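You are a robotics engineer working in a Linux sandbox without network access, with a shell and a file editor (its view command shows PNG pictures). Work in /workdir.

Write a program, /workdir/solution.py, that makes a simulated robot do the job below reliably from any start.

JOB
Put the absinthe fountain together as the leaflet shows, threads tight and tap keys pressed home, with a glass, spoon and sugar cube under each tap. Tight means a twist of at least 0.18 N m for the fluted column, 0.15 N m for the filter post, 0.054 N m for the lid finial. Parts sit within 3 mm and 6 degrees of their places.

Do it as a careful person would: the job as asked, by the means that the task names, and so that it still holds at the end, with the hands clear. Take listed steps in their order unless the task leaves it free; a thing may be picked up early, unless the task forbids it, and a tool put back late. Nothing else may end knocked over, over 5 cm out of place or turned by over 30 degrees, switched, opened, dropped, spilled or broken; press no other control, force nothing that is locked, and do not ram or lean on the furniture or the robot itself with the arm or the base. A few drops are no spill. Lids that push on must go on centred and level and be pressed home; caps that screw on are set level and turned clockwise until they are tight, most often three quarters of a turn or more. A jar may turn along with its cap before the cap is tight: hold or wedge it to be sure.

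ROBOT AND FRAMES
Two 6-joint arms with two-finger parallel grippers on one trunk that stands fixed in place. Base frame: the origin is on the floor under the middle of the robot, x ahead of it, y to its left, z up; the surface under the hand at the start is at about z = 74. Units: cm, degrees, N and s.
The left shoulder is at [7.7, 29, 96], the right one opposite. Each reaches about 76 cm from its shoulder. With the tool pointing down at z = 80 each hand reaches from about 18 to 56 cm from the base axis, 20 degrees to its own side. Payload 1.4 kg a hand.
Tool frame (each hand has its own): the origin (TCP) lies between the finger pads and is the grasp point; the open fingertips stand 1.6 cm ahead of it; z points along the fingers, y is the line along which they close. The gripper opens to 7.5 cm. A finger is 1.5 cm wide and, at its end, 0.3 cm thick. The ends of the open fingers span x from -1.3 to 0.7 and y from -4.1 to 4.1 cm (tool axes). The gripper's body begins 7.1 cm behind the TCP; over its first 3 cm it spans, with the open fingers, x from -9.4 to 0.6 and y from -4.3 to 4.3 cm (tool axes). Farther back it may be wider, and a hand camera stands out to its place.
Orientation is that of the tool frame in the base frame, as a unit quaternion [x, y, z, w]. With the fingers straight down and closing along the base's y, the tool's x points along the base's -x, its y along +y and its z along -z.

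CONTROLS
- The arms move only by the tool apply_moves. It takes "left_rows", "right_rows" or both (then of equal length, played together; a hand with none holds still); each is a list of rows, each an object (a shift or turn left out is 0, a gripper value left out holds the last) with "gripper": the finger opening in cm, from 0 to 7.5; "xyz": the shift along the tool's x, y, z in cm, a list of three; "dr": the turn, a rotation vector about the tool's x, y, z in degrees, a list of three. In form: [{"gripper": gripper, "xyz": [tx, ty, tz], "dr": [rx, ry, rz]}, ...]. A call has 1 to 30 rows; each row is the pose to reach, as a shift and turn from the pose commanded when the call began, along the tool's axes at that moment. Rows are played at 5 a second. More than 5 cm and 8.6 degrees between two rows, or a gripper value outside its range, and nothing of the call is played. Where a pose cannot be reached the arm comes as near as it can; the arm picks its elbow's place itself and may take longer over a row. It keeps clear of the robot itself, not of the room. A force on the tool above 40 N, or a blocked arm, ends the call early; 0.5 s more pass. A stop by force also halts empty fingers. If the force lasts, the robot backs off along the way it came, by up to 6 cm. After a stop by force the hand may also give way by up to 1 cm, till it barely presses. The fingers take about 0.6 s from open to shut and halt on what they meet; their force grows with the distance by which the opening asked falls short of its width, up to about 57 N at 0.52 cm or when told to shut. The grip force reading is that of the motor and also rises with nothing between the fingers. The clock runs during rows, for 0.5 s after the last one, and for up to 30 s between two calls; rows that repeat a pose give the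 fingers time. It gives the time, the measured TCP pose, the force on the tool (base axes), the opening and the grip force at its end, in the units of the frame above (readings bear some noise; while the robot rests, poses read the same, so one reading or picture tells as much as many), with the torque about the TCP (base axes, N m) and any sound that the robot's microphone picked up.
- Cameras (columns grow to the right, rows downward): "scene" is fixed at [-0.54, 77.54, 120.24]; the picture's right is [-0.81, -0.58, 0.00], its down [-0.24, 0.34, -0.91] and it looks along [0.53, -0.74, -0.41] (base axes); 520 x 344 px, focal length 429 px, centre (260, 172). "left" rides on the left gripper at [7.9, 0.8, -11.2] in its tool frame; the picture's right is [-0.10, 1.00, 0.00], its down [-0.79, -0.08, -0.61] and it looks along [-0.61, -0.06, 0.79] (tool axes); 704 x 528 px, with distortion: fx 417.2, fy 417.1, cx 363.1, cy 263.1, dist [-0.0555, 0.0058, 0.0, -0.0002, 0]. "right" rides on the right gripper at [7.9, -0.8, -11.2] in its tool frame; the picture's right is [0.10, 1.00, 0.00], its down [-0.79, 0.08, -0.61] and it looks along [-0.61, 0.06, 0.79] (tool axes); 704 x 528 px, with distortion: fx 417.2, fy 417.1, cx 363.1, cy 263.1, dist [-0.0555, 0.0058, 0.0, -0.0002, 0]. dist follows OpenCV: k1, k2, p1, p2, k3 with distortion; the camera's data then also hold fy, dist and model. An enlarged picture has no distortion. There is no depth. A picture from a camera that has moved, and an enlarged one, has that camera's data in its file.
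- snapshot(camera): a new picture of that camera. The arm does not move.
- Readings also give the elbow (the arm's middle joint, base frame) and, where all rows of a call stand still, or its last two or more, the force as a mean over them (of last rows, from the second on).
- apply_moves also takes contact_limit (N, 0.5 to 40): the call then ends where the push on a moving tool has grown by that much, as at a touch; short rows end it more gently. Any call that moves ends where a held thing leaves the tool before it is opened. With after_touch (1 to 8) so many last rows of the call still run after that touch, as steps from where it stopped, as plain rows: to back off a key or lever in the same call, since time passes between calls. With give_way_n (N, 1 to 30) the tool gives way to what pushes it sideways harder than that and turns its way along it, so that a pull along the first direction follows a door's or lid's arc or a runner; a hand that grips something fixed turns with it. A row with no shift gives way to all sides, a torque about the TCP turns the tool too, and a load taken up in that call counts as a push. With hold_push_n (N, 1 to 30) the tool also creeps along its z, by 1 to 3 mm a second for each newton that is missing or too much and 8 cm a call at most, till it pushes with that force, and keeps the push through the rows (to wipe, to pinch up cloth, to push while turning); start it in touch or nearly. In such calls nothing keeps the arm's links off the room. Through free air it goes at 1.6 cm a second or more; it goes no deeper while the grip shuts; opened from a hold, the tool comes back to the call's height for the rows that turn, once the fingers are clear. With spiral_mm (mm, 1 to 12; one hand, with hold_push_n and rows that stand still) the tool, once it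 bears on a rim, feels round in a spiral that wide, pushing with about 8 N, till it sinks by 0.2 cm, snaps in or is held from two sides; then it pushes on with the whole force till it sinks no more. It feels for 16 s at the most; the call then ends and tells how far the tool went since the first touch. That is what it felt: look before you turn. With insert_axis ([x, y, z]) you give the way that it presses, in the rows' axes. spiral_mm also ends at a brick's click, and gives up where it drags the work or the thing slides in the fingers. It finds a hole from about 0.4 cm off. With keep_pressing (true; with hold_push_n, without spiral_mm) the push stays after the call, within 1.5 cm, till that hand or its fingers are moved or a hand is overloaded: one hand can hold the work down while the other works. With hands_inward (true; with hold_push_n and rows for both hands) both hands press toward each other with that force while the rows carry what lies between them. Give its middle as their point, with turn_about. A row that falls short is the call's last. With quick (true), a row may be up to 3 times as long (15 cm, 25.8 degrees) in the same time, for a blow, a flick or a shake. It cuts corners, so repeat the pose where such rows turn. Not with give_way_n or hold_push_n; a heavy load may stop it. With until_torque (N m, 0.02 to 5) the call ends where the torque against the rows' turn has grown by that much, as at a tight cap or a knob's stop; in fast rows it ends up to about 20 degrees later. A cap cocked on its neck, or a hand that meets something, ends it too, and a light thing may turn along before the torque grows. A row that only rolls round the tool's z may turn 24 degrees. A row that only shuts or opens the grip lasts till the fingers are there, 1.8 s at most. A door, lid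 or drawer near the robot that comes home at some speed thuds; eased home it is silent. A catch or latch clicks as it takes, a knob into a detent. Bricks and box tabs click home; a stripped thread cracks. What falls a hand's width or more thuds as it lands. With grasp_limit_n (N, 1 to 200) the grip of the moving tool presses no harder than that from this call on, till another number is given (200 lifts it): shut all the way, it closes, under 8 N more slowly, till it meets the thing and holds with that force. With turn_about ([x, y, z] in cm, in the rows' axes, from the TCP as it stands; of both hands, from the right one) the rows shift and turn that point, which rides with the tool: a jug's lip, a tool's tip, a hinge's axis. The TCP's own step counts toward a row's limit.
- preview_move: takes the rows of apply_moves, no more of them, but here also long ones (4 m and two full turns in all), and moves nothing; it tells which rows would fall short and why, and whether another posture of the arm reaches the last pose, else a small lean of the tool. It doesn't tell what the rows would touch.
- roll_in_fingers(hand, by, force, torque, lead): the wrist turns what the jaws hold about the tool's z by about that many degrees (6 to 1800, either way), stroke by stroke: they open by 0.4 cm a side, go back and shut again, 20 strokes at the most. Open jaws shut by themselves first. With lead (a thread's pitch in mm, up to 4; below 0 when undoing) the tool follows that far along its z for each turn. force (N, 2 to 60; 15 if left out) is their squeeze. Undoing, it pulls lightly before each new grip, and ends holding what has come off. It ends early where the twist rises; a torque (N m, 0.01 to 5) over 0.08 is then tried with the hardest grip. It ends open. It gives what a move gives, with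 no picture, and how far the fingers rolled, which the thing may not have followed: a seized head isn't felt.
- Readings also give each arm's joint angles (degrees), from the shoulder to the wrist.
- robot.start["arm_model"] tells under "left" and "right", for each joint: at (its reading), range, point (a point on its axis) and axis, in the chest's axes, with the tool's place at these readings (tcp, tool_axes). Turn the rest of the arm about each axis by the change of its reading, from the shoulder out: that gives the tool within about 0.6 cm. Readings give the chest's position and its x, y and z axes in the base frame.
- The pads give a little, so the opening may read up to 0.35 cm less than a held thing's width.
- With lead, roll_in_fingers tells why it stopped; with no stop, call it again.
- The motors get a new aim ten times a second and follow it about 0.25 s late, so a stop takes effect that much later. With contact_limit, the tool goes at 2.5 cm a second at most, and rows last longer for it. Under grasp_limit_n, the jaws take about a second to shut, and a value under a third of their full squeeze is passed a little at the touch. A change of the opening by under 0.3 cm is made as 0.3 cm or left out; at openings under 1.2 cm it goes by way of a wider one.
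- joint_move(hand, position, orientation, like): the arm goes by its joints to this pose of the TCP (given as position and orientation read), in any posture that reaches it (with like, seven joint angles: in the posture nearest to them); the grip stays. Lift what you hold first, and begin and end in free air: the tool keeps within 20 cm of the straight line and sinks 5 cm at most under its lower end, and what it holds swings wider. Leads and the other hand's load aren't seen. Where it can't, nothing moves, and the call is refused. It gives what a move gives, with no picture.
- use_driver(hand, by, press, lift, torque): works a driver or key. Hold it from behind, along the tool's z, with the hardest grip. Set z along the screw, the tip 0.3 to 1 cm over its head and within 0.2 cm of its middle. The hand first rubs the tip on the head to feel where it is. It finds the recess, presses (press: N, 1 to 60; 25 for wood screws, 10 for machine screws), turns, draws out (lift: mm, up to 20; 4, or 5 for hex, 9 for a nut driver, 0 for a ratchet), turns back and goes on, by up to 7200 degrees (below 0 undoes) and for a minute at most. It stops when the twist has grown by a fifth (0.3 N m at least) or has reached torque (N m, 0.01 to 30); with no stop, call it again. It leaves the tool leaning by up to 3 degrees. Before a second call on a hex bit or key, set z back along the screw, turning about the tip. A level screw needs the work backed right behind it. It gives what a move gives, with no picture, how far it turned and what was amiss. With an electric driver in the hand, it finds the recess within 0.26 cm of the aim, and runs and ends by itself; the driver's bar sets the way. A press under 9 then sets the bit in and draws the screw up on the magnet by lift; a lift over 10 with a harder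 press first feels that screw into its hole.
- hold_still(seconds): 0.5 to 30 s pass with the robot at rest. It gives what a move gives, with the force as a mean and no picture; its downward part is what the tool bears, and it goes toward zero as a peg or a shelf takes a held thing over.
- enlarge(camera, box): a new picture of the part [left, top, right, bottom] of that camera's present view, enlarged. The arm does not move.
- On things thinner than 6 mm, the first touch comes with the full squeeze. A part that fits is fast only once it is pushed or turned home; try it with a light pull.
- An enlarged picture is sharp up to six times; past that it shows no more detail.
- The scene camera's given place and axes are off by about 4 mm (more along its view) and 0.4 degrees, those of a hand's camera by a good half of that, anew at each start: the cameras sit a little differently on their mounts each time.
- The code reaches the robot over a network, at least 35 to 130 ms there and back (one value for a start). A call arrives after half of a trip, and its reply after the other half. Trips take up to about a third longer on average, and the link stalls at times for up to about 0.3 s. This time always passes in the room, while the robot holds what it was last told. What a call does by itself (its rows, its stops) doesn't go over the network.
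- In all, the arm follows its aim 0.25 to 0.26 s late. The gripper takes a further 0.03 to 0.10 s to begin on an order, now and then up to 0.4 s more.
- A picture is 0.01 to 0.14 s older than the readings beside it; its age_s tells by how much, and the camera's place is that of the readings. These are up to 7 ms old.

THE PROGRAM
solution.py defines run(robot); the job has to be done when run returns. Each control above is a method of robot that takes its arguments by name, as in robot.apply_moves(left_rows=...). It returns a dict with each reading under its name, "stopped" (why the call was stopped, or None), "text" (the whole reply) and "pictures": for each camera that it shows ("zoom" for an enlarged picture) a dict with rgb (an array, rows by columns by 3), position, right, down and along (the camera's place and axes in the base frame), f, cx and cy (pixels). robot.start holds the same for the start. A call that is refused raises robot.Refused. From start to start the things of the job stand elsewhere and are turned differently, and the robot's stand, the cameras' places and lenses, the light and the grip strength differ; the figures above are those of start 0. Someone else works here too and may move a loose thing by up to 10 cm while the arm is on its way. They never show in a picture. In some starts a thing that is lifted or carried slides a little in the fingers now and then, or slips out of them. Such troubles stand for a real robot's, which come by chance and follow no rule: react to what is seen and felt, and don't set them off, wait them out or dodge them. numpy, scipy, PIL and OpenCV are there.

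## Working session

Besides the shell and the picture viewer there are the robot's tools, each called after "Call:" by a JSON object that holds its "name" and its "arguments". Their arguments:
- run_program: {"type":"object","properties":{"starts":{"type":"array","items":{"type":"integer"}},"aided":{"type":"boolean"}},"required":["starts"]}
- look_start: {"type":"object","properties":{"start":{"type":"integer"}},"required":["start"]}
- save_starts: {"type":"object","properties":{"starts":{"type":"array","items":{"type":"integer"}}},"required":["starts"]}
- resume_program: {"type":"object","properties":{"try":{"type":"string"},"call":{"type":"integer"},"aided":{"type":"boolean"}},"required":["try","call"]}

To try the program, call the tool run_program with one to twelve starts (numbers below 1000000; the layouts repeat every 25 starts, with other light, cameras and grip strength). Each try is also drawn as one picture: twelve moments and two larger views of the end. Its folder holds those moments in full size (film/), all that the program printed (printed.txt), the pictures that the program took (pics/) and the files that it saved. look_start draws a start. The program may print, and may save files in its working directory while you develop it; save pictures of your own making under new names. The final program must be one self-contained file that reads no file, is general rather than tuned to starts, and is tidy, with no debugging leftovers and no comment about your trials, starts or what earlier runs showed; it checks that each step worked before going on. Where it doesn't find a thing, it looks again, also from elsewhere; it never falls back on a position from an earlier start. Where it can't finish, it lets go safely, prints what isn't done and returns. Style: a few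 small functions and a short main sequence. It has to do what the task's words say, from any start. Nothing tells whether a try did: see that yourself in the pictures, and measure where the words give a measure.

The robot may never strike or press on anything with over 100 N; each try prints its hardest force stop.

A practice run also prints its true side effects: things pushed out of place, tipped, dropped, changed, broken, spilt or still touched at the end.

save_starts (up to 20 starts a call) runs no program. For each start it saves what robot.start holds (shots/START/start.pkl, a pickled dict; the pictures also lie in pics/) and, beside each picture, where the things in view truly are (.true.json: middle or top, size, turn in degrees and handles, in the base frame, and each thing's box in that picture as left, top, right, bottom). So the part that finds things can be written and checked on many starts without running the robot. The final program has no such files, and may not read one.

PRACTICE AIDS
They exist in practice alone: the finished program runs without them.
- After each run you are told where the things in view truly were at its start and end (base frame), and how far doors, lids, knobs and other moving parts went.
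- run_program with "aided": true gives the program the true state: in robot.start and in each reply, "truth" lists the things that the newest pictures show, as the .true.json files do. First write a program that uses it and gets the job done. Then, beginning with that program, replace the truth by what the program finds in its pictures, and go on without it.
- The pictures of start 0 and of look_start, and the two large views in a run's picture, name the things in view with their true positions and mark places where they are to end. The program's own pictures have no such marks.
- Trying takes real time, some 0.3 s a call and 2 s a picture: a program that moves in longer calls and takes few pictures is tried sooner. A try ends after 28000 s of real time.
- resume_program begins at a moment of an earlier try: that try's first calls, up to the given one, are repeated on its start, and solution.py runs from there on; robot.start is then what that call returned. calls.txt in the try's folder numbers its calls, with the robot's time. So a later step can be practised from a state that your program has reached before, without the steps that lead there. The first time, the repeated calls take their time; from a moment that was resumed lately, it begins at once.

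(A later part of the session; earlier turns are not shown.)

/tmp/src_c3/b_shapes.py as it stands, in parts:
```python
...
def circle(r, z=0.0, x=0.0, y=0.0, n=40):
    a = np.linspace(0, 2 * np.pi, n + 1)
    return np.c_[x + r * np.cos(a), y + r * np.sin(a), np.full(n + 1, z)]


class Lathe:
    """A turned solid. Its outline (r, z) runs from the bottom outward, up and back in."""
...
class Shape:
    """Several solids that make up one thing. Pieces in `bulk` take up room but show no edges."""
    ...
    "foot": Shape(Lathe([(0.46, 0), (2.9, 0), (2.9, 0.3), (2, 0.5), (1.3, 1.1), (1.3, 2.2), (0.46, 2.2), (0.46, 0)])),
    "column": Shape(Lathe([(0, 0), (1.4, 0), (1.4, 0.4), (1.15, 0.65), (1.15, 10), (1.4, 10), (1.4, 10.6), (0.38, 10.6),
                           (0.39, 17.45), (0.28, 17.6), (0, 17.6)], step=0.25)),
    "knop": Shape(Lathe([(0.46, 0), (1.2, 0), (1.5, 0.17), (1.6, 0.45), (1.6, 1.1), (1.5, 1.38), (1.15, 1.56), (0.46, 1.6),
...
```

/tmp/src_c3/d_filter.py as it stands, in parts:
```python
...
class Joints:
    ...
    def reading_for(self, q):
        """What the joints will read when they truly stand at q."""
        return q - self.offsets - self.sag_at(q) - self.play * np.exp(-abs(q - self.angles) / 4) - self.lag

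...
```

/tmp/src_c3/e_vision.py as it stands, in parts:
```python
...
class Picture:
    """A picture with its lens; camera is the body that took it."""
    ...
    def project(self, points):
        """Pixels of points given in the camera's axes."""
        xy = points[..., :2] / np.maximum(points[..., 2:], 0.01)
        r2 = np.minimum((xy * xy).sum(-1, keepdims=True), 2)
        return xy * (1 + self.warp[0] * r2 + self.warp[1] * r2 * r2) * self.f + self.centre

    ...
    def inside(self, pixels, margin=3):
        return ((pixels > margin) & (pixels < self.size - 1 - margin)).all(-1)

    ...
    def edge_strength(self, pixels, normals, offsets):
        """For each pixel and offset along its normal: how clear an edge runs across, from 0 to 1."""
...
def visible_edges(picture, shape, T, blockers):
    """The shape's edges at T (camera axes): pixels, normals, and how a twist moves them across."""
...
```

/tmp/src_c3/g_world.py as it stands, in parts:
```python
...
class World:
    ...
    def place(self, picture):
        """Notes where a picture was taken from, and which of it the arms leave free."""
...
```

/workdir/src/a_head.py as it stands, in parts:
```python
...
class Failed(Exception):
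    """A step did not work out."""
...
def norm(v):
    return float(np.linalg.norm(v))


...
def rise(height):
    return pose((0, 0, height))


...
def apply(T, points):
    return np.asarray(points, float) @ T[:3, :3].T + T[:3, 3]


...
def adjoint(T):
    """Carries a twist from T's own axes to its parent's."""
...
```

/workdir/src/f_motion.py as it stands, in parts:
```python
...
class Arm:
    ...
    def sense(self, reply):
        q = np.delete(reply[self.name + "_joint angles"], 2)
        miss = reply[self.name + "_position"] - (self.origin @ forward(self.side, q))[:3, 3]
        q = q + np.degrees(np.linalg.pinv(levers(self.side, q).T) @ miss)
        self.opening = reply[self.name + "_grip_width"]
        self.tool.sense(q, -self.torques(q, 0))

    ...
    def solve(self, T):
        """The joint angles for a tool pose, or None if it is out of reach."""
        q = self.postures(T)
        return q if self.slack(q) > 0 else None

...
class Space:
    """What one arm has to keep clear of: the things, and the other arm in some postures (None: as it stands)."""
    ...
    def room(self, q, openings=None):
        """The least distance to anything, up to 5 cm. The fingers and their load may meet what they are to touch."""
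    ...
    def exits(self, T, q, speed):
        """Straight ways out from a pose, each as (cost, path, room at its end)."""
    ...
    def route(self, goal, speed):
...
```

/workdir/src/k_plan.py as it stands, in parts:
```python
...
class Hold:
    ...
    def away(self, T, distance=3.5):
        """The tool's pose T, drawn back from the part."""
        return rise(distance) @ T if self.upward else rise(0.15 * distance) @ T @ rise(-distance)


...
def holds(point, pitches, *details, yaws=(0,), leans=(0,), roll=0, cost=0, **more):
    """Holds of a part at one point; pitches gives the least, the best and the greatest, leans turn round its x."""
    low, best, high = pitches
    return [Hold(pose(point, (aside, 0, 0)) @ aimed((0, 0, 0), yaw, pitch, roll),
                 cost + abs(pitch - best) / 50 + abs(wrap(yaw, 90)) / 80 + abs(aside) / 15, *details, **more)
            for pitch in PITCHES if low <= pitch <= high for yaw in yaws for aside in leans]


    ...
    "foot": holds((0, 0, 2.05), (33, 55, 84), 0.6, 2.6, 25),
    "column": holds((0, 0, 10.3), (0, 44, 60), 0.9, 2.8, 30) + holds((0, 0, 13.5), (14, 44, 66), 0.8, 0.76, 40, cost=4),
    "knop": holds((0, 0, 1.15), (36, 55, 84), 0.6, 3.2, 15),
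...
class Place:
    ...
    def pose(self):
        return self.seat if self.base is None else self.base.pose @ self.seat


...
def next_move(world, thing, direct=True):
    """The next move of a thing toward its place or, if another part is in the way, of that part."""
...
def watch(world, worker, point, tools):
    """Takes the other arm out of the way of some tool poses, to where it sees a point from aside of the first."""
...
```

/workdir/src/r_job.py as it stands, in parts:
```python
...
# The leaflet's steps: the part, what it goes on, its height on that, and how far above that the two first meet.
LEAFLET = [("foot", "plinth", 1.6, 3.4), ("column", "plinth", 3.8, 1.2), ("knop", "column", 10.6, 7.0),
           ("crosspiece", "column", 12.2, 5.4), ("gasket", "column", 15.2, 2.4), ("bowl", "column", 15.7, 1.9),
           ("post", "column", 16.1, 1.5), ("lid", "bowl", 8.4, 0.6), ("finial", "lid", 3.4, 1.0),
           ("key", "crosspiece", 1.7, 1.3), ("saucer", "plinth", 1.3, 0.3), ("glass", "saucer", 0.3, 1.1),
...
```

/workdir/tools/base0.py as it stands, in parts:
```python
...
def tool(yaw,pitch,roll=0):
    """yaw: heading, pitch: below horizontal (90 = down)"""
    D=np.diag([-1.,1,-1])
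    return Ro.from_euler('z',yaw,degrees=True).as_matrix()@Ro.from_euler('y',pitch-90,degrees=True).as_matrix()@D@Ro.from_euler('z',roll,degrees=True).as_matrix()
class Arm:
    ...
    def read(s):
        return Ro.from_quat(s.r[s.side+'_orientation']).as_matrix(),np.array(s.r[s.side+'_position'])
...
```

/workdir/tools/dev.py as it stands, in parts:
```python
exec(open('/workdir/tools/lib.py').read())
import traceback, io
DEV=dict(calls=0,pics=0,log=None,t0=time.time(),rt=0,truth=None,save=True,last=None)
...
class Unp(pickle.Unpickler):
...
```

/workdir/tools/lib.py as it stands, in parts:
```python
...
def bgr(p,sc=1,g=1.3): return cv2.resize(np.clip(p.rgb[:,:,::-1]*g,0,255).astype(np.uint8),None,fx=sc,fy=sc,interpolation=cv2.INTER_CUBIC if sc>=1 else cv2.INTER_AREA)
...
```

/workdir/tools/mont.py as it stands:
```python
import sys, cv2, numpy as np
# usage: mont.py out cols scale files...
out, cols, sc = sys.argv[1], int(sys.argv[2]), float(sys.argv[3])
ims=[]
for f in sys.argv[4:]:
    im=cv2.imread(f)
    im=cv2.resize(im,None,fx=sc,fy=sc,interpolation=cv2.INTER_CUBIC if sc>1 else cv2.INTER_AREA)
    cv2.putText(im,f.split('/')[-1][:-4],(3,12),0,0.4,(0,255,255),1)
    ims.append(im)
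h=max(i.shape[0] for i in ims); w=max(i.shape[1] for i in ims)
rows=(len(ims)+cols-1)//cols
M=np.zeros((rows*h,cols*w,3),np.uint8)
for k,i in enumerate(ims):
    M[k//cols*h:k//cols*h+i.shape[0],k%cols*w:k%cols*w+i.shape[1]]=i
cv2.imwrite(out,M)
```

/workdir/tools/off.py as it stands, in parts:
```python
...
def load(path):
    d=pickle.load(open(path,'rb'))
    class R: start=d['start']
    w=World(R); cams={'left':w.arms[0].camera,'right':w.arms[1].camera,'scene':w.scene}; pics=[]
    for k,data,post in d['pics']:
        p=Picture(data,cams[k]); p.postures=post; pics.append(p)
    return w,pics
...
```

```bash
cd /workdir; sed -n '/^\[85\]/,/^\[140\]/p' runs/019_start10/log.txt | cut -c1-130 | grep -v slide; d=runs/019_start10/ov; python3 tools/mont.py tmp/m.png 3 0.62 $d/0101.jpg $d/0102.jpg $d/0137.jpg $d/0195.jpg $d/0227.jpg $d/0262.jpg
```

```text
[85] grip right (0, 30) -> 2.74 28.3N
[87]   see right column 0.66 n=178 shift [-0.09  0.07  0.03] turn 0.4
[88] travel right to [46.48 -3.33 89.91] miss [-0.18  0.22 -0.04] 0.2deg
[89]   see right plinth 0.00 n=0 shift [0. 0. 0.] turn 0.0
[89]   see right column 0.82 n=35 shift [-0.01 -0.06 -0.1 ] turn 0.9
[90]   see left plinth 0.73 n=85 shift [-0.14 -0.07  0.01] turn 0.2
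[90]   see left column 0.50 n=84 shift [-0.12  0.03  0.08] turn 0.9
[96]   see right plinth 0.00 n=0 shift [0. 0. 0.] turn 0.0
[96]   see right column 0.82 n=36 shift [-0.   -0.01 -0.01] turn 0.1
[97]   see left plinth 0.71 n=74 shift [-0.01 -0.01 -0.  ] turn 0.1
[97]   see left column 0.49 n=86 shift [-0.08 -0.06 -0.05] turn 0.2
[101]   see right plinth 0.00 n=0 shift [0. 0. 0.] turn 0.0
[101]   see right column 0.82 n=36 shift [-0. -0. -0.] turn 0.1
[102]   see left plinth 0.72 n=75 shift [-0.01  0.   -0.01] turn 0.1
[102]   see left column 0.46 n=84 shift [-0.03 -0.02 -0.04] turn 0.1
[102] align [-0.07  0.21 -0.12 -0.01 -0.01  0.02]
[103] lower to 0.50 () got 1.12 lateral [-0.28  0.1 ]
[105]   see right plinth 0.00 n=0 shift [0. 0. 0.] turn 0.0
[105]   see right column 0.83 n=33 shift [ 0.   -0.02 -0.04] turn 0.6
[106]   see left plinth 0.72 n=74 shift [-0.    0.   -0.01] turn 0.1
[106]   see left column 0.50 n=87 shift [-0.05 -0.03 -0.03] turn 0.3
[112]   see right plinth 0.00 n=0 shift [0. 0. 0.] turn 0.0
[112]   see right column 0.83 n=34 shift [-0.  0.  0.] turn 0.0
[113]   see left plinth 0.73 n=75 shift [ 0.   -0.01 -0.  ] turn 0.0
[113]   see left column 0.48 n=87 shift [ 0.    0.   -0.01] turn 0.0
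[113] align [ 0.03 -0.07 -0.    0.05 -0.   -0.06]
[114] lower to 0.50 () got 1.17 lateral [-0.32  0.16]
[116]   see right plinth 0.00 n=0 shift [0. 0. 0.] turn 0.0
[116]   see right column 0.84 n=31 shift [ 0.   -0.   -0.05] turn 0.7
[117]   see left plinth 0.71 n=73 shift [-0.01 -0.01  0.  ] turn 0.0
[117]   see left column 0.50 n=87 shift [-0.04 -0.04 -0.02] turn 0.6
[123]   see right plinth 0.00 n=0 shift [0. 0. 0.] turn 0.0
[123]   see right column 0.84 n=31 shift [-0.  0. -0.] turn 0.0
[124]   see left plinth 0.73 n=74 shift [-0.01 -0.01  0.01] turn 0.0
[124]   see left column 0.48 n=84 shift [-0.    0.02  0.01] turn 0.1
[129]   see right plinth 0.00 n=0 shift [0. 0. 0.] turn 0.0
[129]   see right column 0.84 n=30 shift [-0.  0.  0.] turn 0.0
[130]   see left plinth 0.74 n=76 shift [-0. -0.  0.] turn 0.0
[130]   see left column 0.47 n=84 shift [-0.    0.01  0.  ] turn 0.1
[130] align [ 0.03 -0.07  0.19  0.02  0.    0.04]
[131] lower to 0.50 () got 1.14 lateral [-0.15  0.15]
[133]   see right plinth 0.00 n=0 shift [0. 0. 0.] turn 0.0
[133]   see right column 0.83 n=31 shift [-0.   -0.   -0.03] turn 0.4
[134]   see left plinth 0.70 n=74 shift [-0.01 -0.01  0.01] turn 0.0
[134]   see left column 0.49 n=87 shift [-0.05 -0.04 -0.  ] turn 0.5
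[136]   see right plinth 0.00 n=0 shift [0. 0. 0.] turn 0.0
[136]   see right column 0.85 n=31 shift [-0.    0.02  0.02] turn 0.1
[137]   see left plinth 0.73 n=75 shift [-0. -0.  0.] turn 0.0
[137]   see left column 0.49 n=84 shift [-0.01 -0.02 -0.02] turn 0.0
[137] align [ 0.09  0.06  0.1  -0.04  0.02  0.  ]
[138] lower to 0.50 () got 0.73 lateral [-0.15  0.01]
[139] lower to 0.50 (0.7, 0.4) got 0.54 lateral [-0.04 -0.07]
[141] grip right (3.64,) -> 3.63 0.1N
[143]   see right plinth 0.79 n=57 shift [ 0.17 -0.01 -0.03] turn 0.3
[143]   see right column 0.57 n=184 shift [0.02 0.32 0.03] turn 0.0
[144]   see left plinth 0.66 n=95 shift [-0.    0.03  0.02] turn 0.1
[144]   see left column 0.58 n=162 shift [-0.02  0.01 -0.01] turn 0.1
[144] carry column score 0.58 off [-0.01  0.01 -0.    0.05  0.    0.8 ]
[145] CHECKPOINT column
[145] strokes right 44.000000000000014 [360 222]
[146] travel left to [46.09 16.09 85.65] miss [-0.1   0.13  0.02] 0.4deg
[147] travel right to [47.14 -6.09 92.21] miss [-0.   -0.1   0.11] 0.3deg
[148]   see right plinth 0.67 n=75 shift [ 0.09 -0.05  0.01] turn 0.2
[148]   see right column 0.55 n=190 shift [-0.02 -0.05  0.03] turn 0.2
[149]   see left plinth 0.67 n=67 shift [-0.06 -0.09  0.04] turn 0.2
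[149]   see left column 0.56 n=110 shift [-0.01 -0.03 -0.01] turn 0.0
[152]   see right plinth 0.67 n=76 shift [0.03 0.01 0.04] turn 0.1
[152]   see right column 0.56 n=186 shift [-0.01 -0.01  0.05] turn 0.1
[156]   see left plinth 0.67 n=68 shift [ 0.02 -0.01  0.05] turn 0.1
[156]   see left column 0.50 n=110 shift [-0.01 -0.03  0.04] turn 0.1
[156] stroke 138 Tz 0.08 h 0.678
[159]   see left plinth 0.68 n=71 shift [ 0.01 -0.    0.06] turn 0.1
[159]   see left column 0.53 n=121 shift [-0.    0.05 -0.02] turn 0.0
[159] stroke 276 Tz 0.01 h 0.679
[162]   see left plinth 0.67 n=66 shift [-0.01 -0.03  0.06] turn 0.1
[162]   see left column 0.49 n=123 shift [-0.03 -0.02 -0.02] turn 0.1
[162] stroke 414 Tz 0.03 h 0.614
[165]   see left plinth 0.67 n=72 shift [ 0.   -0.02  0.05] turn 0.1
[165]   see left column 0.50 n=126 shift [-0.03 -0.01  0.01] turn 0.1
[165] stroke 552 Tz 0.09 h 0.558
[168]   see left plinth 0.69 n=74 shift [ 0.01 -0.03  0.04] turn 0.1
[168]   see left column 0.53 n=127 shift [-0.01  0.   -0.03] turn 0.1
[168] stroke 690 Tz 0.03 h 0.520
[171]   see left plinth 0.69 n=74 shift [ 0.   -0.02  0.04] turn 0.1
[171]   see left column 0.45 n=129 shift [-0.04 -0.01  0.  ] turn 0.1
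[171] stroke 828 Tz 0.02 h 0.463
[174]   see left plinth 0.71 n=74 shift [ 0.01 -0.01  0.04] turn 0.1
[174]   see left column 0.52 n=130 shift [-0.    0.02 -0.02] turn 0.1
[174] stroke 966 Tz 0.09 h 0.437
[177]   see left plinth 0.70 n=76 shift [ 0.01 -0.01  0.04] turn 0.1
[177]   see left column 0.48 n=130 shift [-0.    0.01 -0.03] turn 0.1
[177] stroke 1104 Tz 0.03 h 0.402
[180]   see left plinth 0.69 n=77 shift [ 0.02 -0.01  0.03] turn 0.1
[180]   see left column 0.48 n=134 shift [-0.01 -0.01 -0.01] turn 0.0
[180] stroke 1242 Tz 0.02 h 0.347
[183]   see left plinth 0.70 n=78 shift [0.02 0.01 0.04] turn 0.1
[183]   see left column 0.51 n=134 shift [ 0.03  0.02 -0.03] turn 0.2
[183] stroke 1380 Tz 0.01 h 0.323
[186]   see left plinth 0.70 n=78 shift [0.01 0.   0.04] turn 0.1
[186]   see left column 0.44 n=136 shift [-0.    0.01 -0.01] turn 0.0
[186] stroke 1518 Tz 0.31 h 0.283
[189]   see left plinth 0.71 n=78 shift [0.01 0.   0.03] turn 0.1
[189]   see left column 0.45 n=136 shift [ 0.    0.05 -0.  ] turn 0.0
[189] stroke 1656 Tz 0.62 h 0.278
[192]   see left plinth 0.73 n=78 shift [ 0.   -0.    0.04] turn 0.1
[192]   see left column 0.45 n=136 shift [-0.01  0.04 -0.  ] turn 0.0
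[192] stroke 1794 Tz 0.40 h 0.268
[195]   see left plinth 0.72 n=78 shift [ 0.01 -0.    0.03] turn 0.1
[195]   see left column 0.45 n=136 shift [-0.    0.06 -0.01] turn 0.0
[195] stroke 1932 Tz 0.35 h 0.274
[197] CHECKPOINT columntight
[197] plan_move knop right fit pitch 66 merit -0.2 to goal
[198] travel left to [ 40.58   6.32 101.08] miss [ 0.03  0.13 -0.  ] 0.3deg
[199] travel right to [55.43 -7.97 79.68] miss [ 0.07 -0.27  0.07] 0.4deg
[200]   see right knop 0.67 n=98 shift [-0.03  0.05  0.23] turn 0.7
[202]   see right knop 0.70 n=98 shift [0.08 0.   0.08] turn 0.3
[204] grip right (0, 15) -> 3.03 16.3N
[206]   see right knop 0.64 n=83 shift [0.11 0.07 0.22] turn 0.1
[207] travel right to [46.63 -3.22 98.11] miss [-0.03 -0.07 -0.04] 0.4deg
[208]   see right column 0.77 n=29 shift [ 0.06 -0.01 -0.01] turn 0.0
[208]   see right knop 0.63 n=84 shift [ 0.01 -0.01  0.19] turn 0.6
[209]   see left column 0.72 n=36 shift [-0.13 -0.08 -0.03] turn 0.2
[209]   see left knop 0.55 n=61 shift [-0.2   0.38  0.11] turn 0.3
[215]   see right column 0.73 n=30 shift [-0.05 -0.01 -0.01] turn 0.1
[215]   see right knop 0.57 n=87 shift [ 0.01 -0.02  0.13] turn 0.3
[216]   see left column 0.75 n=36 shift [-0.01 -0.08 -0.05] turn 0.1
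[216]   see left knop 0.55 n=66 shift [ 0.02  0.   -0.01] turn 0.3
[222]   see right column 0.76 n=27 shift [ 0.01 -0.   -0.  ] turn 0.1
[222]   see right knop 0.55 n=83 shift [ 0.   -0.01  0.09] turn 0.1
[223]   see left column 0.76 n=36 shift [ 0.   -0.06 -0.04] turn 0.1
[223]   see left knop 0.59 n=61 shift [0.08 0.07 0.01] turn 0.2
[227]   see right column 0.76 n=30 shift [ 0.01 -0.    0.  ] turn 0.1
[227]   see right knop 0.56 n=84 shift [ 0.   -0.01  0.08] turn 0.1
[228]   see left column 0.75 n=36 shift [-0.01 -0.04 -0.02] turn 0.0
[228]   see left knop 0.55 n=71 shift [-0.06 -0.1  -0.  ] turn 0.1
[228] align [ 0.06 -0.07 -0.13 -0.   -0.02  0.01]
[229] lower to 6.30 () got 6.34 lateral [-0.05 -0.08]
[230] lower to 0.00 (0.7, 0.4) got 0.08 lateral [-0.08  0.  ]
[232] grip right (3.9299999999999997,) -> 3.96 0.1N
[234]   see right column 0.76 n=52 shift [-0.01  0.01 -0.03] turn 0.1
[234]   see right knop 0.70 n=90 shift [-0.04  0.    0.07] turn 0.4
[235]   see left column 0.79 n=38 shift [0.04 0.07 0.11] turn 0.1
[235]   see left knop 0.69 n=95 shift [-0.02  0.06  0.06] turn 0.6
[235] carry knop score 0.70 off [ 0.08 -0.1  -0.   -0.04 -0.03  0.05]
[236] CHECKPOINT knop
[236] plan_move crosspiece left fit pitch 55 merit -0.2 to goal
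[236] travel FAILED found no free way
[237] travel left to [ 24.  42. 103.] miss [-0.02 -0.07  0.09] 0.6deg
[237] travel FAILED found no free way
[238] travel left to [ 24.  42. 103.] miss [-0.02  0.02 -0.04] 0.2deg
[238] travel FAILED found no free way
[239] travel left to [ 24.  42. 103.] miss [ 0.06  0.01 -0.13] 0.3deg
[240] travel right to [ 24. -42. 103.] miss [0.07 0.16 0.17] 0.9deg
[241] travel left to [30.98 -3.31 80.5 ] miss [ 0.02  0.   -0.05] 0.4deg
[242]   see left crosspiece 0.56 n=310 shift [0.07 0.09 0.14] turn 0.2
[244]   see left crosspiece 0.54 n=313 shift [0.   0.04 0.05] turn 0.1
[246] grip left (0, 40) -> 3.33 34.2N
[248]   see left crosspiece 0.51 n=297 shift [0.04 0.05 0.05] turn 0.2
[249] travel left to [46.92 -2.39 99.17] miss [-0.19  0.08 -0.11] 0.7deg
[250]   see left column 0.64 n=21 shift [ 0.06 -0.   -0.02] turn 0.0
[250]   see left crosspiece 0.73 n=134 shift [-0.    0.01  0.03] turn 0.6
[256]   see left column 0.86 n=14 shift [-0.02  0.    0.  ] turn 0.0
[256]   see left crosspiece 0.73 n=116 shift [ 0.  0. -0.] turn 0.1
[262]   see left column 0.86 n=12 shift [ 0.02  0.   -0.  ] turn 0.0
[262]   see left crosspiece 0.73 n=140 shift [ 0.    0.01 -0.  ] turn 0.0
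[262] align [ 0.06 -0.11  0.01 -0.01 -0.03 -0.13]
[263] lower to 4.70 () got 5.32 lateral [-0.03 -0.06]
[265]   see left column 0.85 n=13 shift [ 0.02  0.   -0.  ] turn 0.0
[265]   see left crosspiece 0.73 n=128 shift [ 0.    0.02 -0.02] turn 0.2
[265] align [-0.14  0.52  0.01 -0.03 -0.02  0.11]
[266] lower to 4.70 () got 5.35 lateral [ 0.09 -0.04]
[268]   see left column 0.86 n=13 shift [-0.03 -0.    0.  ] turn 0.0
[268]   see left crosspiece 0.72 n=135 shift [ 0.   -0.    0.01] turn 0.2
[274]   see left column 0.77 n=14 shift [ 0.03  0.   -0.01] turn 0.0
[274]   see left crosspiece 0.73 n=147 shift [-0. -0.  0.] turn 0.1
[277]   see left column 0.86 n=13 shift [-0.  0.  0.] turn 0.0
[277]   see left crosspiece 0.72 n=135 shift [-0.    0.    0.01] turn 0.0
[277] align [ 0.03 -0.05 -0.06  0.03 -0.   -0.02]
[278] lower to 4.70 () got 5.34 lateral [-0.03 -0.03]
[280]   see left column 0.86 n=14 shift [ 0.02  0.   -0.  ] turn 0.0
[280]   see left crosspiece 0.73 n=113 shift [ 0.    0.02 -0.03] turn 0.4
[286]   see left column 0.86 n=15 shift [-0.09 -0.01  0.01] turn 0.1
[286]   see left crosspiece 0.73 n=108 shift [-0.    0.01 -0.04] turn 0.2
[292]   see left column 0.86 n=13 shift [ 0.03  0.   -0.  ] turn 0.0
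[292]   see left crosspiece 0.72 n=135 shift [-0.   -0.01  0.01] turn 0.3
[292] align [-0.1  -0.15 -0.05  0.   -0.02  0.01]
[293] lower to 4.70 () got 5.34 lateral [-0.04  0.  ]
[295]   see left column 0.80 n=14 shift [ 0.03  0.   -0.  ] turn 0.0
[295]   see left crosspiece 0.73 n=124 shift [-0.    0.01 -0.  ] turn 0.0
[295] align [-0.12  0.25 -0.01 -0.06 -0.04  0.16]
[296] lower to 4.70 () got 5.21 lateral [-0.1  -0.11]
[298]   see left column 0.81 n=14 shift [ 0.04  0.   -0.  ] turn 0.0
[298]   see left crosspiece 0.73 n=127 shift [ 0.   -0.   -0.01] turn 0.0
[304]   see left column 0.66 n=17 shift [ 0.01  0.   -0.  ] turn 0.0
[304]   see left crosspiece 0.72 n=141 shift [-0.   -0.01  0.01] turn 0.1
[310]   see left column 0.74 n=15 shift [-0.03 -0.01 -0.01] turn 0.0
[310]   see left crosspiece 0.73 n=141 shift [ 0.   -0.    0.01] turn 0.0
[316]   see left column 0.83 n=14 shift [-0.  0.  0.] turn 0.0
[316]   see left crosspiece 0.72 n=124 shift [-0.  0. -0.] turn 0.0
[316] align [-0.16  0.06  0.04  0.02 -0.02  0.2 ]
[317] lower to 4.70 () got 5.37 lateral [0.01 0.  ]
[319]   see left column 0.86 n=14 shift [-0.03 -0.    0.  ] turn 0.0
[319]   see left crosspiece 0.73 n=118 shift [ 0.    0.01 -0.02] turn 0.2
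[323]   see left column 0.86 n=13 shift [ 0.02  0.   -0.  ] turn 0.0
[323]   see left crosspiece 0.72 n=135 shift [-0.   -0.01  0.01] turn 0.2
[323] align [-0.07 -0.32  0.15  0.04 -0.01  0.02]
[324] lower to 4.70 () got 5.35 lateral [-0.05  0.02]
[325] carry FAILED the crosspiece does not go in
[325] Traceback (most recent call last):
  File "<string>", line 87, in run
  File "solution.py", line 24, in run
    for i in range(4): put(w,w.loose[0])
                       ~~~^^^^^^^^^^^^^^
  File "solution.py", line 5, in put
    carry(w,m)
    ~~~~~^^^^^
  File "<string>", line 68, in g
  File "/workdir/src/m_hands.py", line 117, in carry
    insert(world, arm, place, move.pose)
    ~~~~~~^^^^^^^^^^^^^^^^^^^^^^^^^^^^^^
  File "/workdir/src/m_hands.py", line 86, in insert
    raise Failed(f"the {thing.kind} does not go in")
<run_path>.Failed: the crosspiece does not go in
```

View /workdir/tmp/m.png

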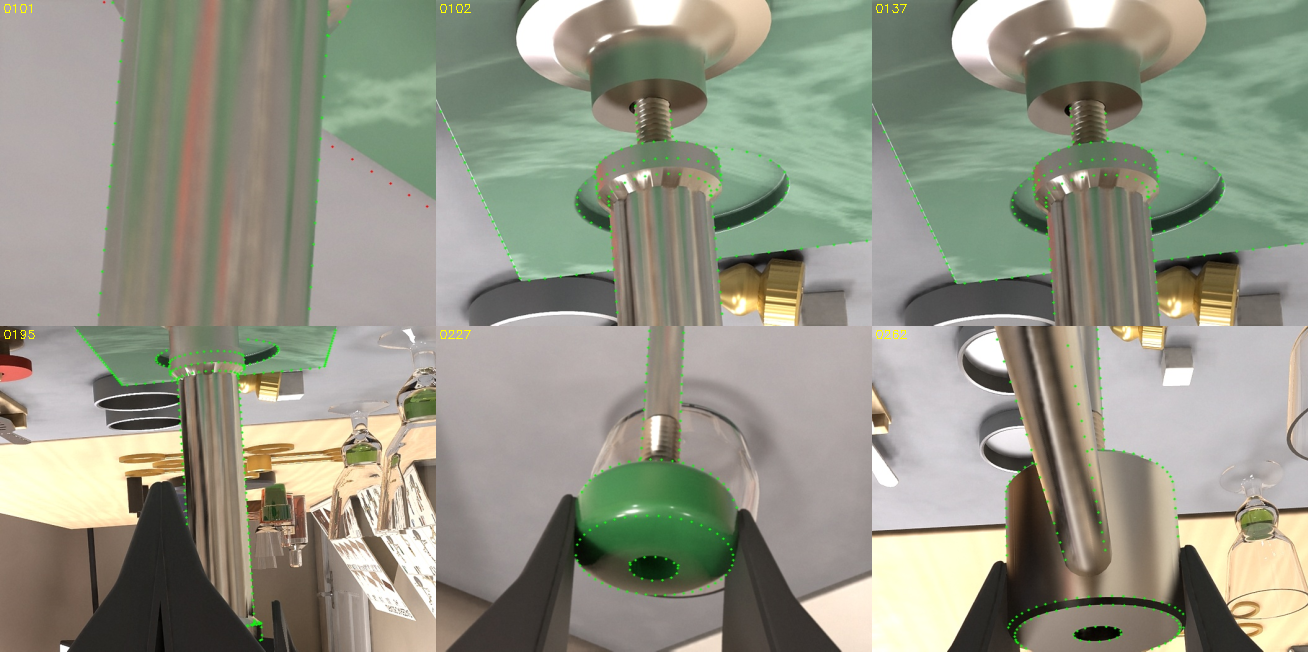

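```bash
cd /workdir; python3 - <<'E'
import json,glob
seen={}
for f in sorted(glob.glob('shots/*/pics/000_*.true.json')):
    for t in json.load(open(f))['things']:
        seen.setdefault(t['name'],[]).append(t)
for k,v in seen.items():
    t=v[0]; print(k,len(v),{a:b for a,b in t.items() if a not in('name','box','box_px')}, sorted({tuple(x.get('size',[])) for x in v})[:3])
E
```

```text
marble plinth 60 {'centre': [54.0, 7.0, 76.5], 'size': [30.0, 11.0, 5.0], 'yaw': -90.0, 'tilt': 0, 'foot_top_z': [74.0, 79.0]} [(30.0, 11.0, 5.0)]
bell foot 60 {'centre': [43.0, 9.7, 75.1], 'size': [5.8, 5.8, 2.2], 'yaw': 174.0, 'tilt': 0, 'foot_top_z': [74.0, 76.2]} [(5.8, 5.8, 2.2)]
green knop 60 {'centre': [65.6, 1.1, 74.8], 'size': [3.2, 3.2, 1.6], 'yaw': 30.0, 'tilt': 0, 'foot_top_z': [74.0, 75.6]} [(3.2, 3.2, 1.6)]
tap crosspiece 60 {'centre': [33.5, 8.0, 75.5], 'size': [21.7, 3.4, 3.0], 'yaw': 76.0, 'tilt': 0, 'foot_top_z': [74.0, 77.0]} [(21.7, 3.4, 3.0)]
rubber gasket 60 {'centre': [42.3, -1.2, 75.6], 'size': [3.6, 3.6, 0.5], 'yaw': -101.0, 'tilt': 0, 'foot_top_z': [75.4, 75.9]} [(3.6, 3.6, 0.5)]
fountain bowl 60 {'centre': [69.8, 25.1, 78.5], 'size': [9.9, 9.7, 9.0], 'yaw': 88.0, 'tilt': 0, 'foot_top_z': [74.0, 83.0]} [(9.9, 9.7, 9.0)]
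domed lid 60 {'centre': [48.4, 39.9, 76.2], 'size': [9.3, 9.3, 4.4], 'yaw': 90.0, 'tilt': 0, 'foot_top_z': [74.0, 78.4]} [(9.3, 9.3, 4.4)]
pewter saucer 120 {'centre': [37.9, -9.8, 74.7], 'size': [5.8, 5.8, 1.4], 'yaw': 92.0, 'tilt': 0, 'foot_top_z': [74.0, 75.4]} [(5.8, 5.8, 1.4)]
absinthe glass 120 {'centre': [61.0, -21.5, 79.2], 'size': [6.2, 6.0, 10.5], 'yaw': 178.0, 'tilt': 0, 'foot_top_z': [74.0, 84.5]} [(6.2, 6.0, 10.5)]
slotted spoon 120 {'centre': [34.7, -26.3, 75.6], 'size': [14.8, 3.3, 0.2], 'yaw': -86.0, 'tilt': 0, 'foot_top_z': [75.5, 75.7]} [(14.8, 3.3, 0.2)]
sugar cube 120 {'centre': [44.7, 15.4, 74.7], 'size': [1.6, 1.6, 1.5], 'yaw': 108.0, 'tilt': 0, 'foot_top_z': [74.0, 75.5]} [(1.6, 1.6, 1.5)]
fluted column 60 {'centre': [37.0, 41.2, 84.6], 'size': [2.8, 2.8, 17.6], 'yaw': -90.0, 'tilt': 0, 'foot_top_z': [75.8, 93.4]} [(2.8, 2.8, 17.6)]
```

```bash
cd /workdir; cat > tools/sf.py <<'E'
# shape fitting on saved close-ups: data=closeups(kind); tune(make,params,data); sheet(shape,data,out)
exec(open('/workdir/tools/lib.py').read())
class Cam:
    def __init__(s,k): s.kind=k
def closeups(kind,pat='/workdir/runs/*/ov/*.pkl',least=0.3,most=24,minf=700,keep=lambda T,cam:True):
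    out=[]
    for f in sorted(glob.glob(pat)):
        d=pickle.load(open(f,'rb'))
        for k,T,score,others,arms in d['fits']:
            if k==kind and score>least and d['f']>minf and keep(T,d['pose']):
                out.append((f,d,T,others,arms))
    out=[out[i] for i in np.unique(np.linspace(0,len(out)-1,most).astype(int))] if out else []
    res=[]
    for f,d,T,others,arms in out:
        p=Picture(dict(rgb=cv2.imdecode(d['jpg'],1),f=d['f'],cx=d['centre'][0]+.5,cy=d['centre'][1]+.5,dist=d['warp']),Cam(d['cam']))
        own=[FINGERS[1],FINGERS[-1],PALM]; full=own+[STALK]+list(LINKS.values())
        shapes=own+full if d['cam']=='left' else full+own
        p.name=f.split('/')[-3][:3]+'_'+f.split('/')[-3].split('start')[1]+'_'+f[-8:-4]; p.pose=d['pose']
        res.append([p,T,[(SHAPES[k],X) for k,X in others if norm(X[:3,3]-T[:3,3])<14]+list(zip(shapes,arms[-10:]))])
    return res
def refit(shape,data,sp=(1,1,1,.1,.1,.1)):
    sc=[]
    for d in data:
        A=adjoint(pose(shape.middle)); 
        if shape.round: A[:,2]=0
        f=Fit(d[0],shape,d[1],A@np.diag(np.square(sp))@A.T,d[2]); d[1]=f.pose; sc.append(f.score)
    return np.array(sc)
def rate(shape,data):
    tot=0
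    for p,T,bl in data:
        px,n,J=visible_edges(p,shape,T,bl)
        if len(px)>5:
            w=max(.6,.018*p.f/T[2,3]); o=np.linspace(-2*w,2*w,7); t,raw=p.edge_strength(px,n,o)
            tot+=((t**2)*np.exp(-.5*(o/w)**2)).max(1).mean()
    return tot/len(data)
def tune(make,P,data,rounds=2,span=.2,step=.04):
    for r in range(rounds):
        print('fit %.3f'%refit(make(**P),data).mean(),end=' ')
        for k in P:
            vs=P[k]+np.arange(-span,span+1e-6,step); s=[]
            for v in vs:
                try: s.append(rate(make(**{**P,k:v}),data))
                except Exception: s.append(0)
            P[k]=round(float(vs[np.argmax(s)]),3)
        span/=2; step/=2; print(P)
    print('fit %.3f'%refit(make(**P),data).mean()); return P
def sheet(shape,data,out='/workdir/tmp/m.png',size=430,cols=3,focus=None,pad=.5):
    ims=[]
    for p,T,bl in data:
        pts=p.project(apply(T,shape.cloud if focus is None else focus)); c=(pts.min(0)+pts.max(0))/2; r=np.ptp(pts,axis=0).max()/2+pad*p.f/T[2,3]
        s=size/2/r; M=np.array([[-s,0,size/2+s*c[0]],[0,-s,size/2+s*c[1]]])
        im=cv2.warpAffine(bgr(p,1,1.15),M,(size,size),flags=cv2.INTER_CUBIC)
        for u in visible_edges(p,shape,T,bl)[0]@M[:,:2].T+M[:,2]: cv2.circle(im,tuple((u*16).astype(int)),18,(0,0,255),-1,cv2.LINE_AA,4)
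        cv2.putText(im,p.name,(3,12),0,.4,(0,255,255)); ims.append(im)
    ims+=[ims[0]*0]*(-len(ims)%cols)
    cv2.imwrite(out,np.vstack([np.hstack(ims[i:i+cols]) for i in range(0,len(ims),cols)]))
E
cat > tmp/s1.py <<'E'
exec(open('/workdir/tools/sf.py').read())
def col(f=.5,g=.75,r=1.15,c0=10.2,c1=10.8,rr=.39,tip=17.45,rt=.28,cr=1.4):
    return Shape(Lathe([(0, 0), (1.4, 0), (1.4, f), (r, g), (r, c0), (cr, c0), (cr, c1), (rr, c1),(rr, tip), (rt, 17.6), (0, 17.6)], step=0.25))
data=closeups('column','/workdir/runs/019*/ov/*.pkl',most=30,keep=lambda T,c:True)
print(len(data))
refit(col(),data,(1,1,1,.1,.1,.25))
P=tune(col,dict(f=.5,g=.75,r=1.15,c0=10.2,rr=.39,tip=17.45,rt=.28),data)
sh=col(**P)
def has(d,z): return d[0].inside(d[0].project(apply(d[1],(0,0,z))),40)
a=[d for d in data if has(d,0.3)][:3]; b=[d for d in data if has(d,10.5)][-3:]
sheet(sh,a,'tmp/a.png',focus=np.r_[circle(1.4,-.5),circle(1.4,1.5)]); sheet(sh,b,'tmp/b.png',focus=np.r_[circle(1.4,9.3),circle(1.4,11.3)])
cv2.imwrite('tmp/m.png',np.vstack([cv2.imread('tmp/a.png'),cv2.imread('tmp/b.png')]))
E
export OMP_NUM_THREADS=1 OPENBLAS_NUM_THREADS=1; time python3 tmp/s1.py
```

```text
30
fit 0.504 {'f': 0.3, 'g': 0.87, 'r': 1.15, 'c0': 10.2, 'rr': 0.39, 'tip': 17.25, 'rt': 0.28}
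fit 0.588 {'f': 0.3, 'g': 0.97, 'r': 1.15, 'c0': 10.2, 'rr': 0.39, 'tip': 17.25, 'rt': 0.3}
fit 0.588
real	0m10.544s
user	0m10.252s
sys	0m0.244s
```

View /workdir/tmp/m.png

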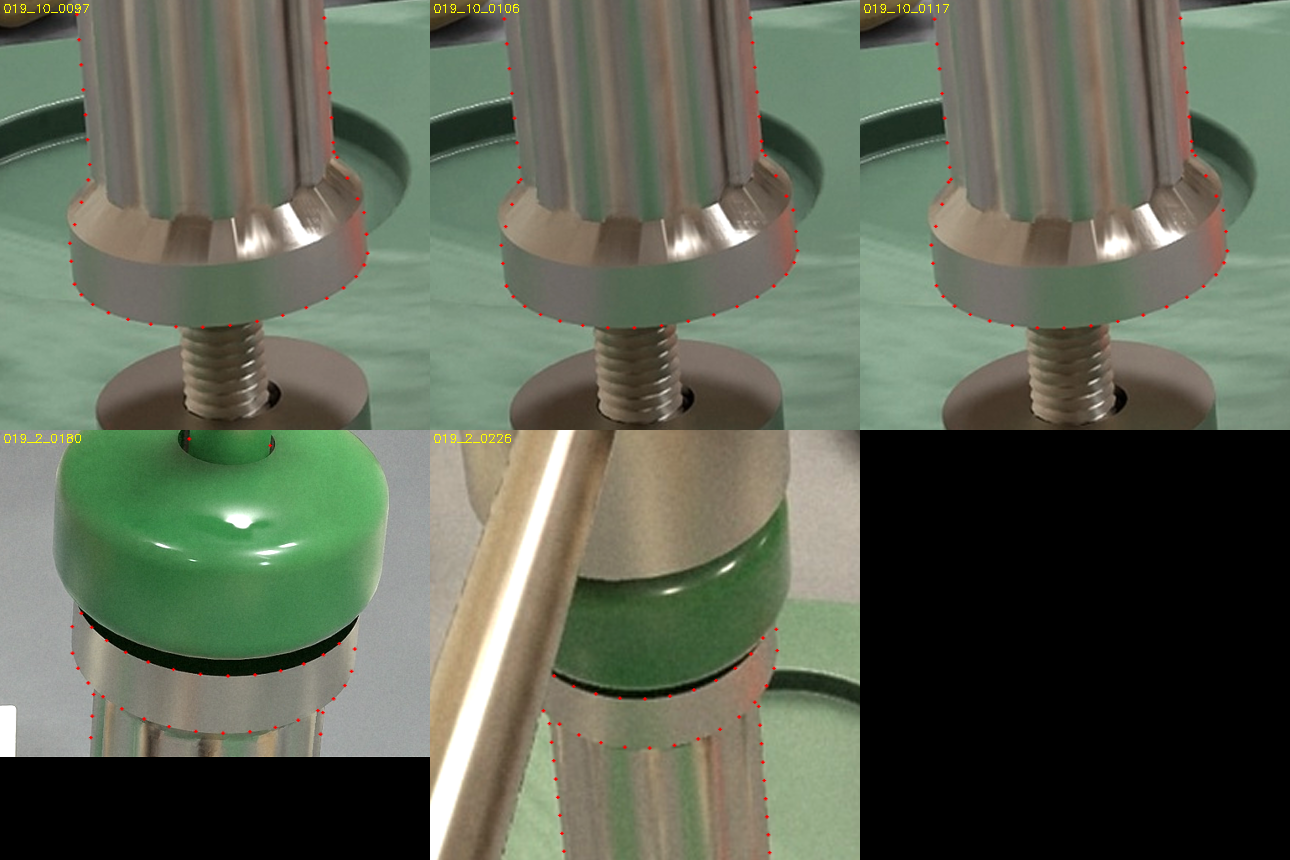

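```bash
cd /workdir; python3 - <<'E'
import re
p='src/b_shapes.py'; s=open(p).read()
s=s.replace('''[(0, 0), (1.4, 0), (1.4, 0.4), (1.15, 0.65), (1.15, 10), (1.4, 10), (1.4, 10.6), (0.38, 10.6),
                           (0.39, 17.45), (0.28, 17.6), (0, 17.6)]''','''[(0, 0), (1.4, 0), (1.4, 0.6), (1.15, 0.93), (1.15, 10.2), (1.4, 10.2), (1.4, 10.8), (0.39, 10.8),
                           (0.39, 17.45), (0.28, 17.6), (0, 17.6)]''')
open(p,'w').write(s)
p='src/r_job.py'; s=open(p).read()
s=s.replace('("knop", "column", 10.6, 7.0)','("knop", "column", 10.8, 6.8)').replace('12.2, 5.4','12.4, 5.2').replace('15.2, 2.4','15.4, 2.2').replace('15.7, 1.9','15.9, 1.7').replace('16.1, 1.5','16.3, 1.3')
open(p,'w').write(s)
p='src/k_plan.py'; s=open(p).read()
s=s.replace('holds((0, 0, 10.3), (0, 44, 60)','holds((0, 0, 10.5), (0, 44, 60)')
open(p,'w').write(s)
E
cat tools/off.py; cat > tools/ck.py <<'E'
exec(open('/workdir/tools/dev.py').read())
DEV['log']=sys.stdout
def load(pat):
    p=sorted(glob.glob('/workdir/runs/'+pat))[-1]
    with open(p,'rb') as f:
        pickle.load(f); u=Unp(f); u.robot=None; return u.load()
E
cat > tmp/w1.py <<'E'
exec(open('/workdir/tools/ck.py').read())
w=load('019_start10/ck_knop*')
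th=w.loose[0]; m=next_move(w,th); place=m.place
goal = place.pose @ m.pose @ m.grip
tools = [rise(place.entry) @ goal, goal, th.pose @ m.grip]
def travel(arm,goal,opening=None,speed=4.):
    sp=Space(arm,opening); t=time.time(); path=sp.route(goal,speed); q=arm.solve(goal)
    print(arm.name,'from',arm.tool.pose[:3,3],arm.tool.angles,'to',goal[:3,3],q,'room',sp.room(q),sp.room(arm.tool.angles),path and len(path),time.time()-t)
    print('  exits',[(c,round(r,1)) for c,_,r in sp.exits(goal,q,4)],[(c,round(r,1)) for c,_,r in sp.exits(arm.tool.pose,arm.tool.angles,4)])
    if path is None: raise Failed('x')
    arm.tool.sense(arm.tool.reading_for(path[-1]))
Arm.travel=travel
watch(w,m.arm,apply(place.pose, place.entry * UP), tools + [m.hold.away(T) for T in tools])
print(w.plinth.position)
E
export OMP_NUM_THREADS=1 OPENBLAS_NUM_THREADS=1; python3 tmp/w1.py
```

```text
exec(open('/workdir/tools/lib.py').read())
def load(path):
    d=pickle.load(open(path,'rb'))
    class R: start=d['start']
    w=World(R); cams={'left':w.arms[0].camera,'right':w.arms[1].camera,'scene':w.scene}; pics=[]
    for k,data,post in d['pics']:
        p=Picture(data,cams[k]); p.postures=post; pics.append(p)
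    return w,pics
SURVEYS={int(p.split('start')[1].split('/')[0]):p for p in sorted(glob.glob('/workdir/runs/*/survey.pkl'))}
[0] plan_move crosspiece left fit pitch 55 merit -0.2 to goal
right from [45.62 -3.91 94.34] [34.5  32.88 71.49 51.22 89.22 -3.21] to [ 28.13  -7.08 102.67] [ 61.76 -18.27 120.82  34.89 126.01  32.32] room 5.0 0.061506701548549945 None 0.017188310623168945
  exits [(0, 5.0)] [(0, np.float64(0.1))]
left from [ 40.61   6.48 101.12] [ 24.91  -3.43 114.01  21.68  62.45 -22.35] to [ 24.  42. 103.] [-37.08 -12.53 103.22  78.23  86.91 -16.81] room 5.0 5.0 16 0.011881589889526367
  exits [(0, 5.0)] [(0, 5.0)]
right from [45.62 -3.91 94.34] [34.5  32.88 71.49 51.22 89.22 -3.21] to [ 34.64  -9.04 110.89] [38.52 12.55 60.91 81.41 93.77  7.77] room 5.0 0.061506701548549945 None 0.014991283416748047
  exits [(0, 5.0)] [(0, np.float64(0.1))]
left from [ 24.03  41.93 103.  ] [-36.88 -12.53 103.22  78.27  86.91 -16.81] to [ 24.  42. 103.] [-37.08 -12.53 103.22  78.23  86.91 -16.81] room 5.0 5.0 1 0.005620002746582031
  exits [(0, 5.0)] [(0, 5.0)]
right from [45.62 -3.91 94.34] [34.5  32.88 71.49 51.22 89.22 -3.21] to [ 23.13  -8.42 110.21] [ 65.14 -12.38  91.47  72.47 120.05  42.38] room 5.0 0.061506701548549945 None 0.014972209930419922
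  exits [(0, 5.0)] [(0, np.float64(0.1))]
left from [ 23.99  41.99 103.  ] [-37.08 -12.53 103.22  78.27  86.91 -16.81] to [ 24.  42. 103.] [-37.08 -12.53 103.22  78.23  86.91 -16.81] room 5.0 5.0 1 0.005619049072265625
  exits [(0, 5.0)] [(0, 5.0)]
right from [45.62 -3.91 94.34] [34.5  32.88 71.49 51.22 89.22 -3.21] to [ 24. -42. 103.] [-31.42 -13.84 103.6   78.68  88.24 -11.19] room 5.0 1.5850639817028387 22 0.04168105125427246
  exits [(0, 5.0)] [(0, np.float64(1.6)), (3.0, np.float64(1.8)), (7.0, np.float64(4.7)), (4.999999999999998, np.float64(3.7)), (5.0, np.float64(4.9)), (9.999999999999996, 5.0), (10.0, 5.0)]
[46.95 -2.99 74.  ]
```

```bash
cd /workdir; python3 - <<'E'
import json,numpy as np
for s in range(20):
    d=json.load(open(f'shots/{s}/pics/000_scene.json')); t=[x for x in json.load(open(f'shots/{s}/pics/000_scene.true.json'))['things'] if 'plinth' in x['name']][0]
    print(s,np.round(d['position']),np.round(d['along'],2),round(d['f']),t['centre'][:2],t['yaw'])
E
```

```text
0 [ -1.  78. 120.] [ 0.53 -0.74 -0.41] 429 [54.0, 7.0] -90.0
1 [  18. -126.  141.] [ 0.24  0.84 -0.48] 473 [59.9, -19.1] -91.0
2 [ 27. -85. 110.] [ 0.23  0.93 -0.29] 450 [49.0, 2.0] -90.0
3 [  3. -78. 124.] [ 0.49  0.73 -0.49] 409 [48.2, -2.8] -84.0
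4 [ 31. -91. 113.] [ 0.13  0.93 -0.34] 426 [39.0, -3.0] -90.0
5 [  7. -77. 118.] [ 0.45  0.79 -0.42] 445 [44.0, 2.0] -90.0
6 [  4. -88. 113.] [ 0.38  0.86 -0.34] 423 [39.0, -8.0] -90.0
7 [ 13.  90. 112.] [ 0.36 -0.88 -0.31] 473 [44.0, 7.0] -90.0
8 [ -6.  70. 130.] [ 0.56 -0.68 -0.47] 461 [65.3, 0.4] 113.0
9 [ 33. -84. 114.] [ 0.22  0.91 -0.34] 438 [53.5, 3.6] -91.0
10 [ 20. -89. 113.] [ 0.29  0.9  -0.33] 473 [47.4, -1.6] -86.0
11 [ 20. -87. 118.] [ 0.36  0.83 -0.42] 473 [59.3, -3.7] -94.0
12 [ 20.  94. 111.] [ 0.25 -0.93 -0.28] 473 [49.0, 7.0] -90.0
13 [  8.  63. 107.] [ 0.5  -0.83 -0.25] 469 [56.5, -13.7] 90.0
14 [ 16. -81. 120.] [ 0.3   0.86 -0.41] 433 [41.4, 6.9] -95.0
15 [ 11. -89. 112.] [ 0.43  0.84 -0.33] 428 [43.3, -7.3] -89.0
16 [  2.  84. 118.] [ 0.4  -0.85 -0.34] 447 [44.8, 4.6] -90.0
17 [  8. -81. 118.] [ 0.42  0.81 -0.41] 472 [44.0, 2.0] -90.0
18 [ 26. -83. 114.] [ 0.23  0.9  -0.37] 409 [49.0, 2.0] -90.0
19 [  2. -88. 118.] [ 0.49  0.78 -0.39] 438 [44.0, -8.0] -90.0
```

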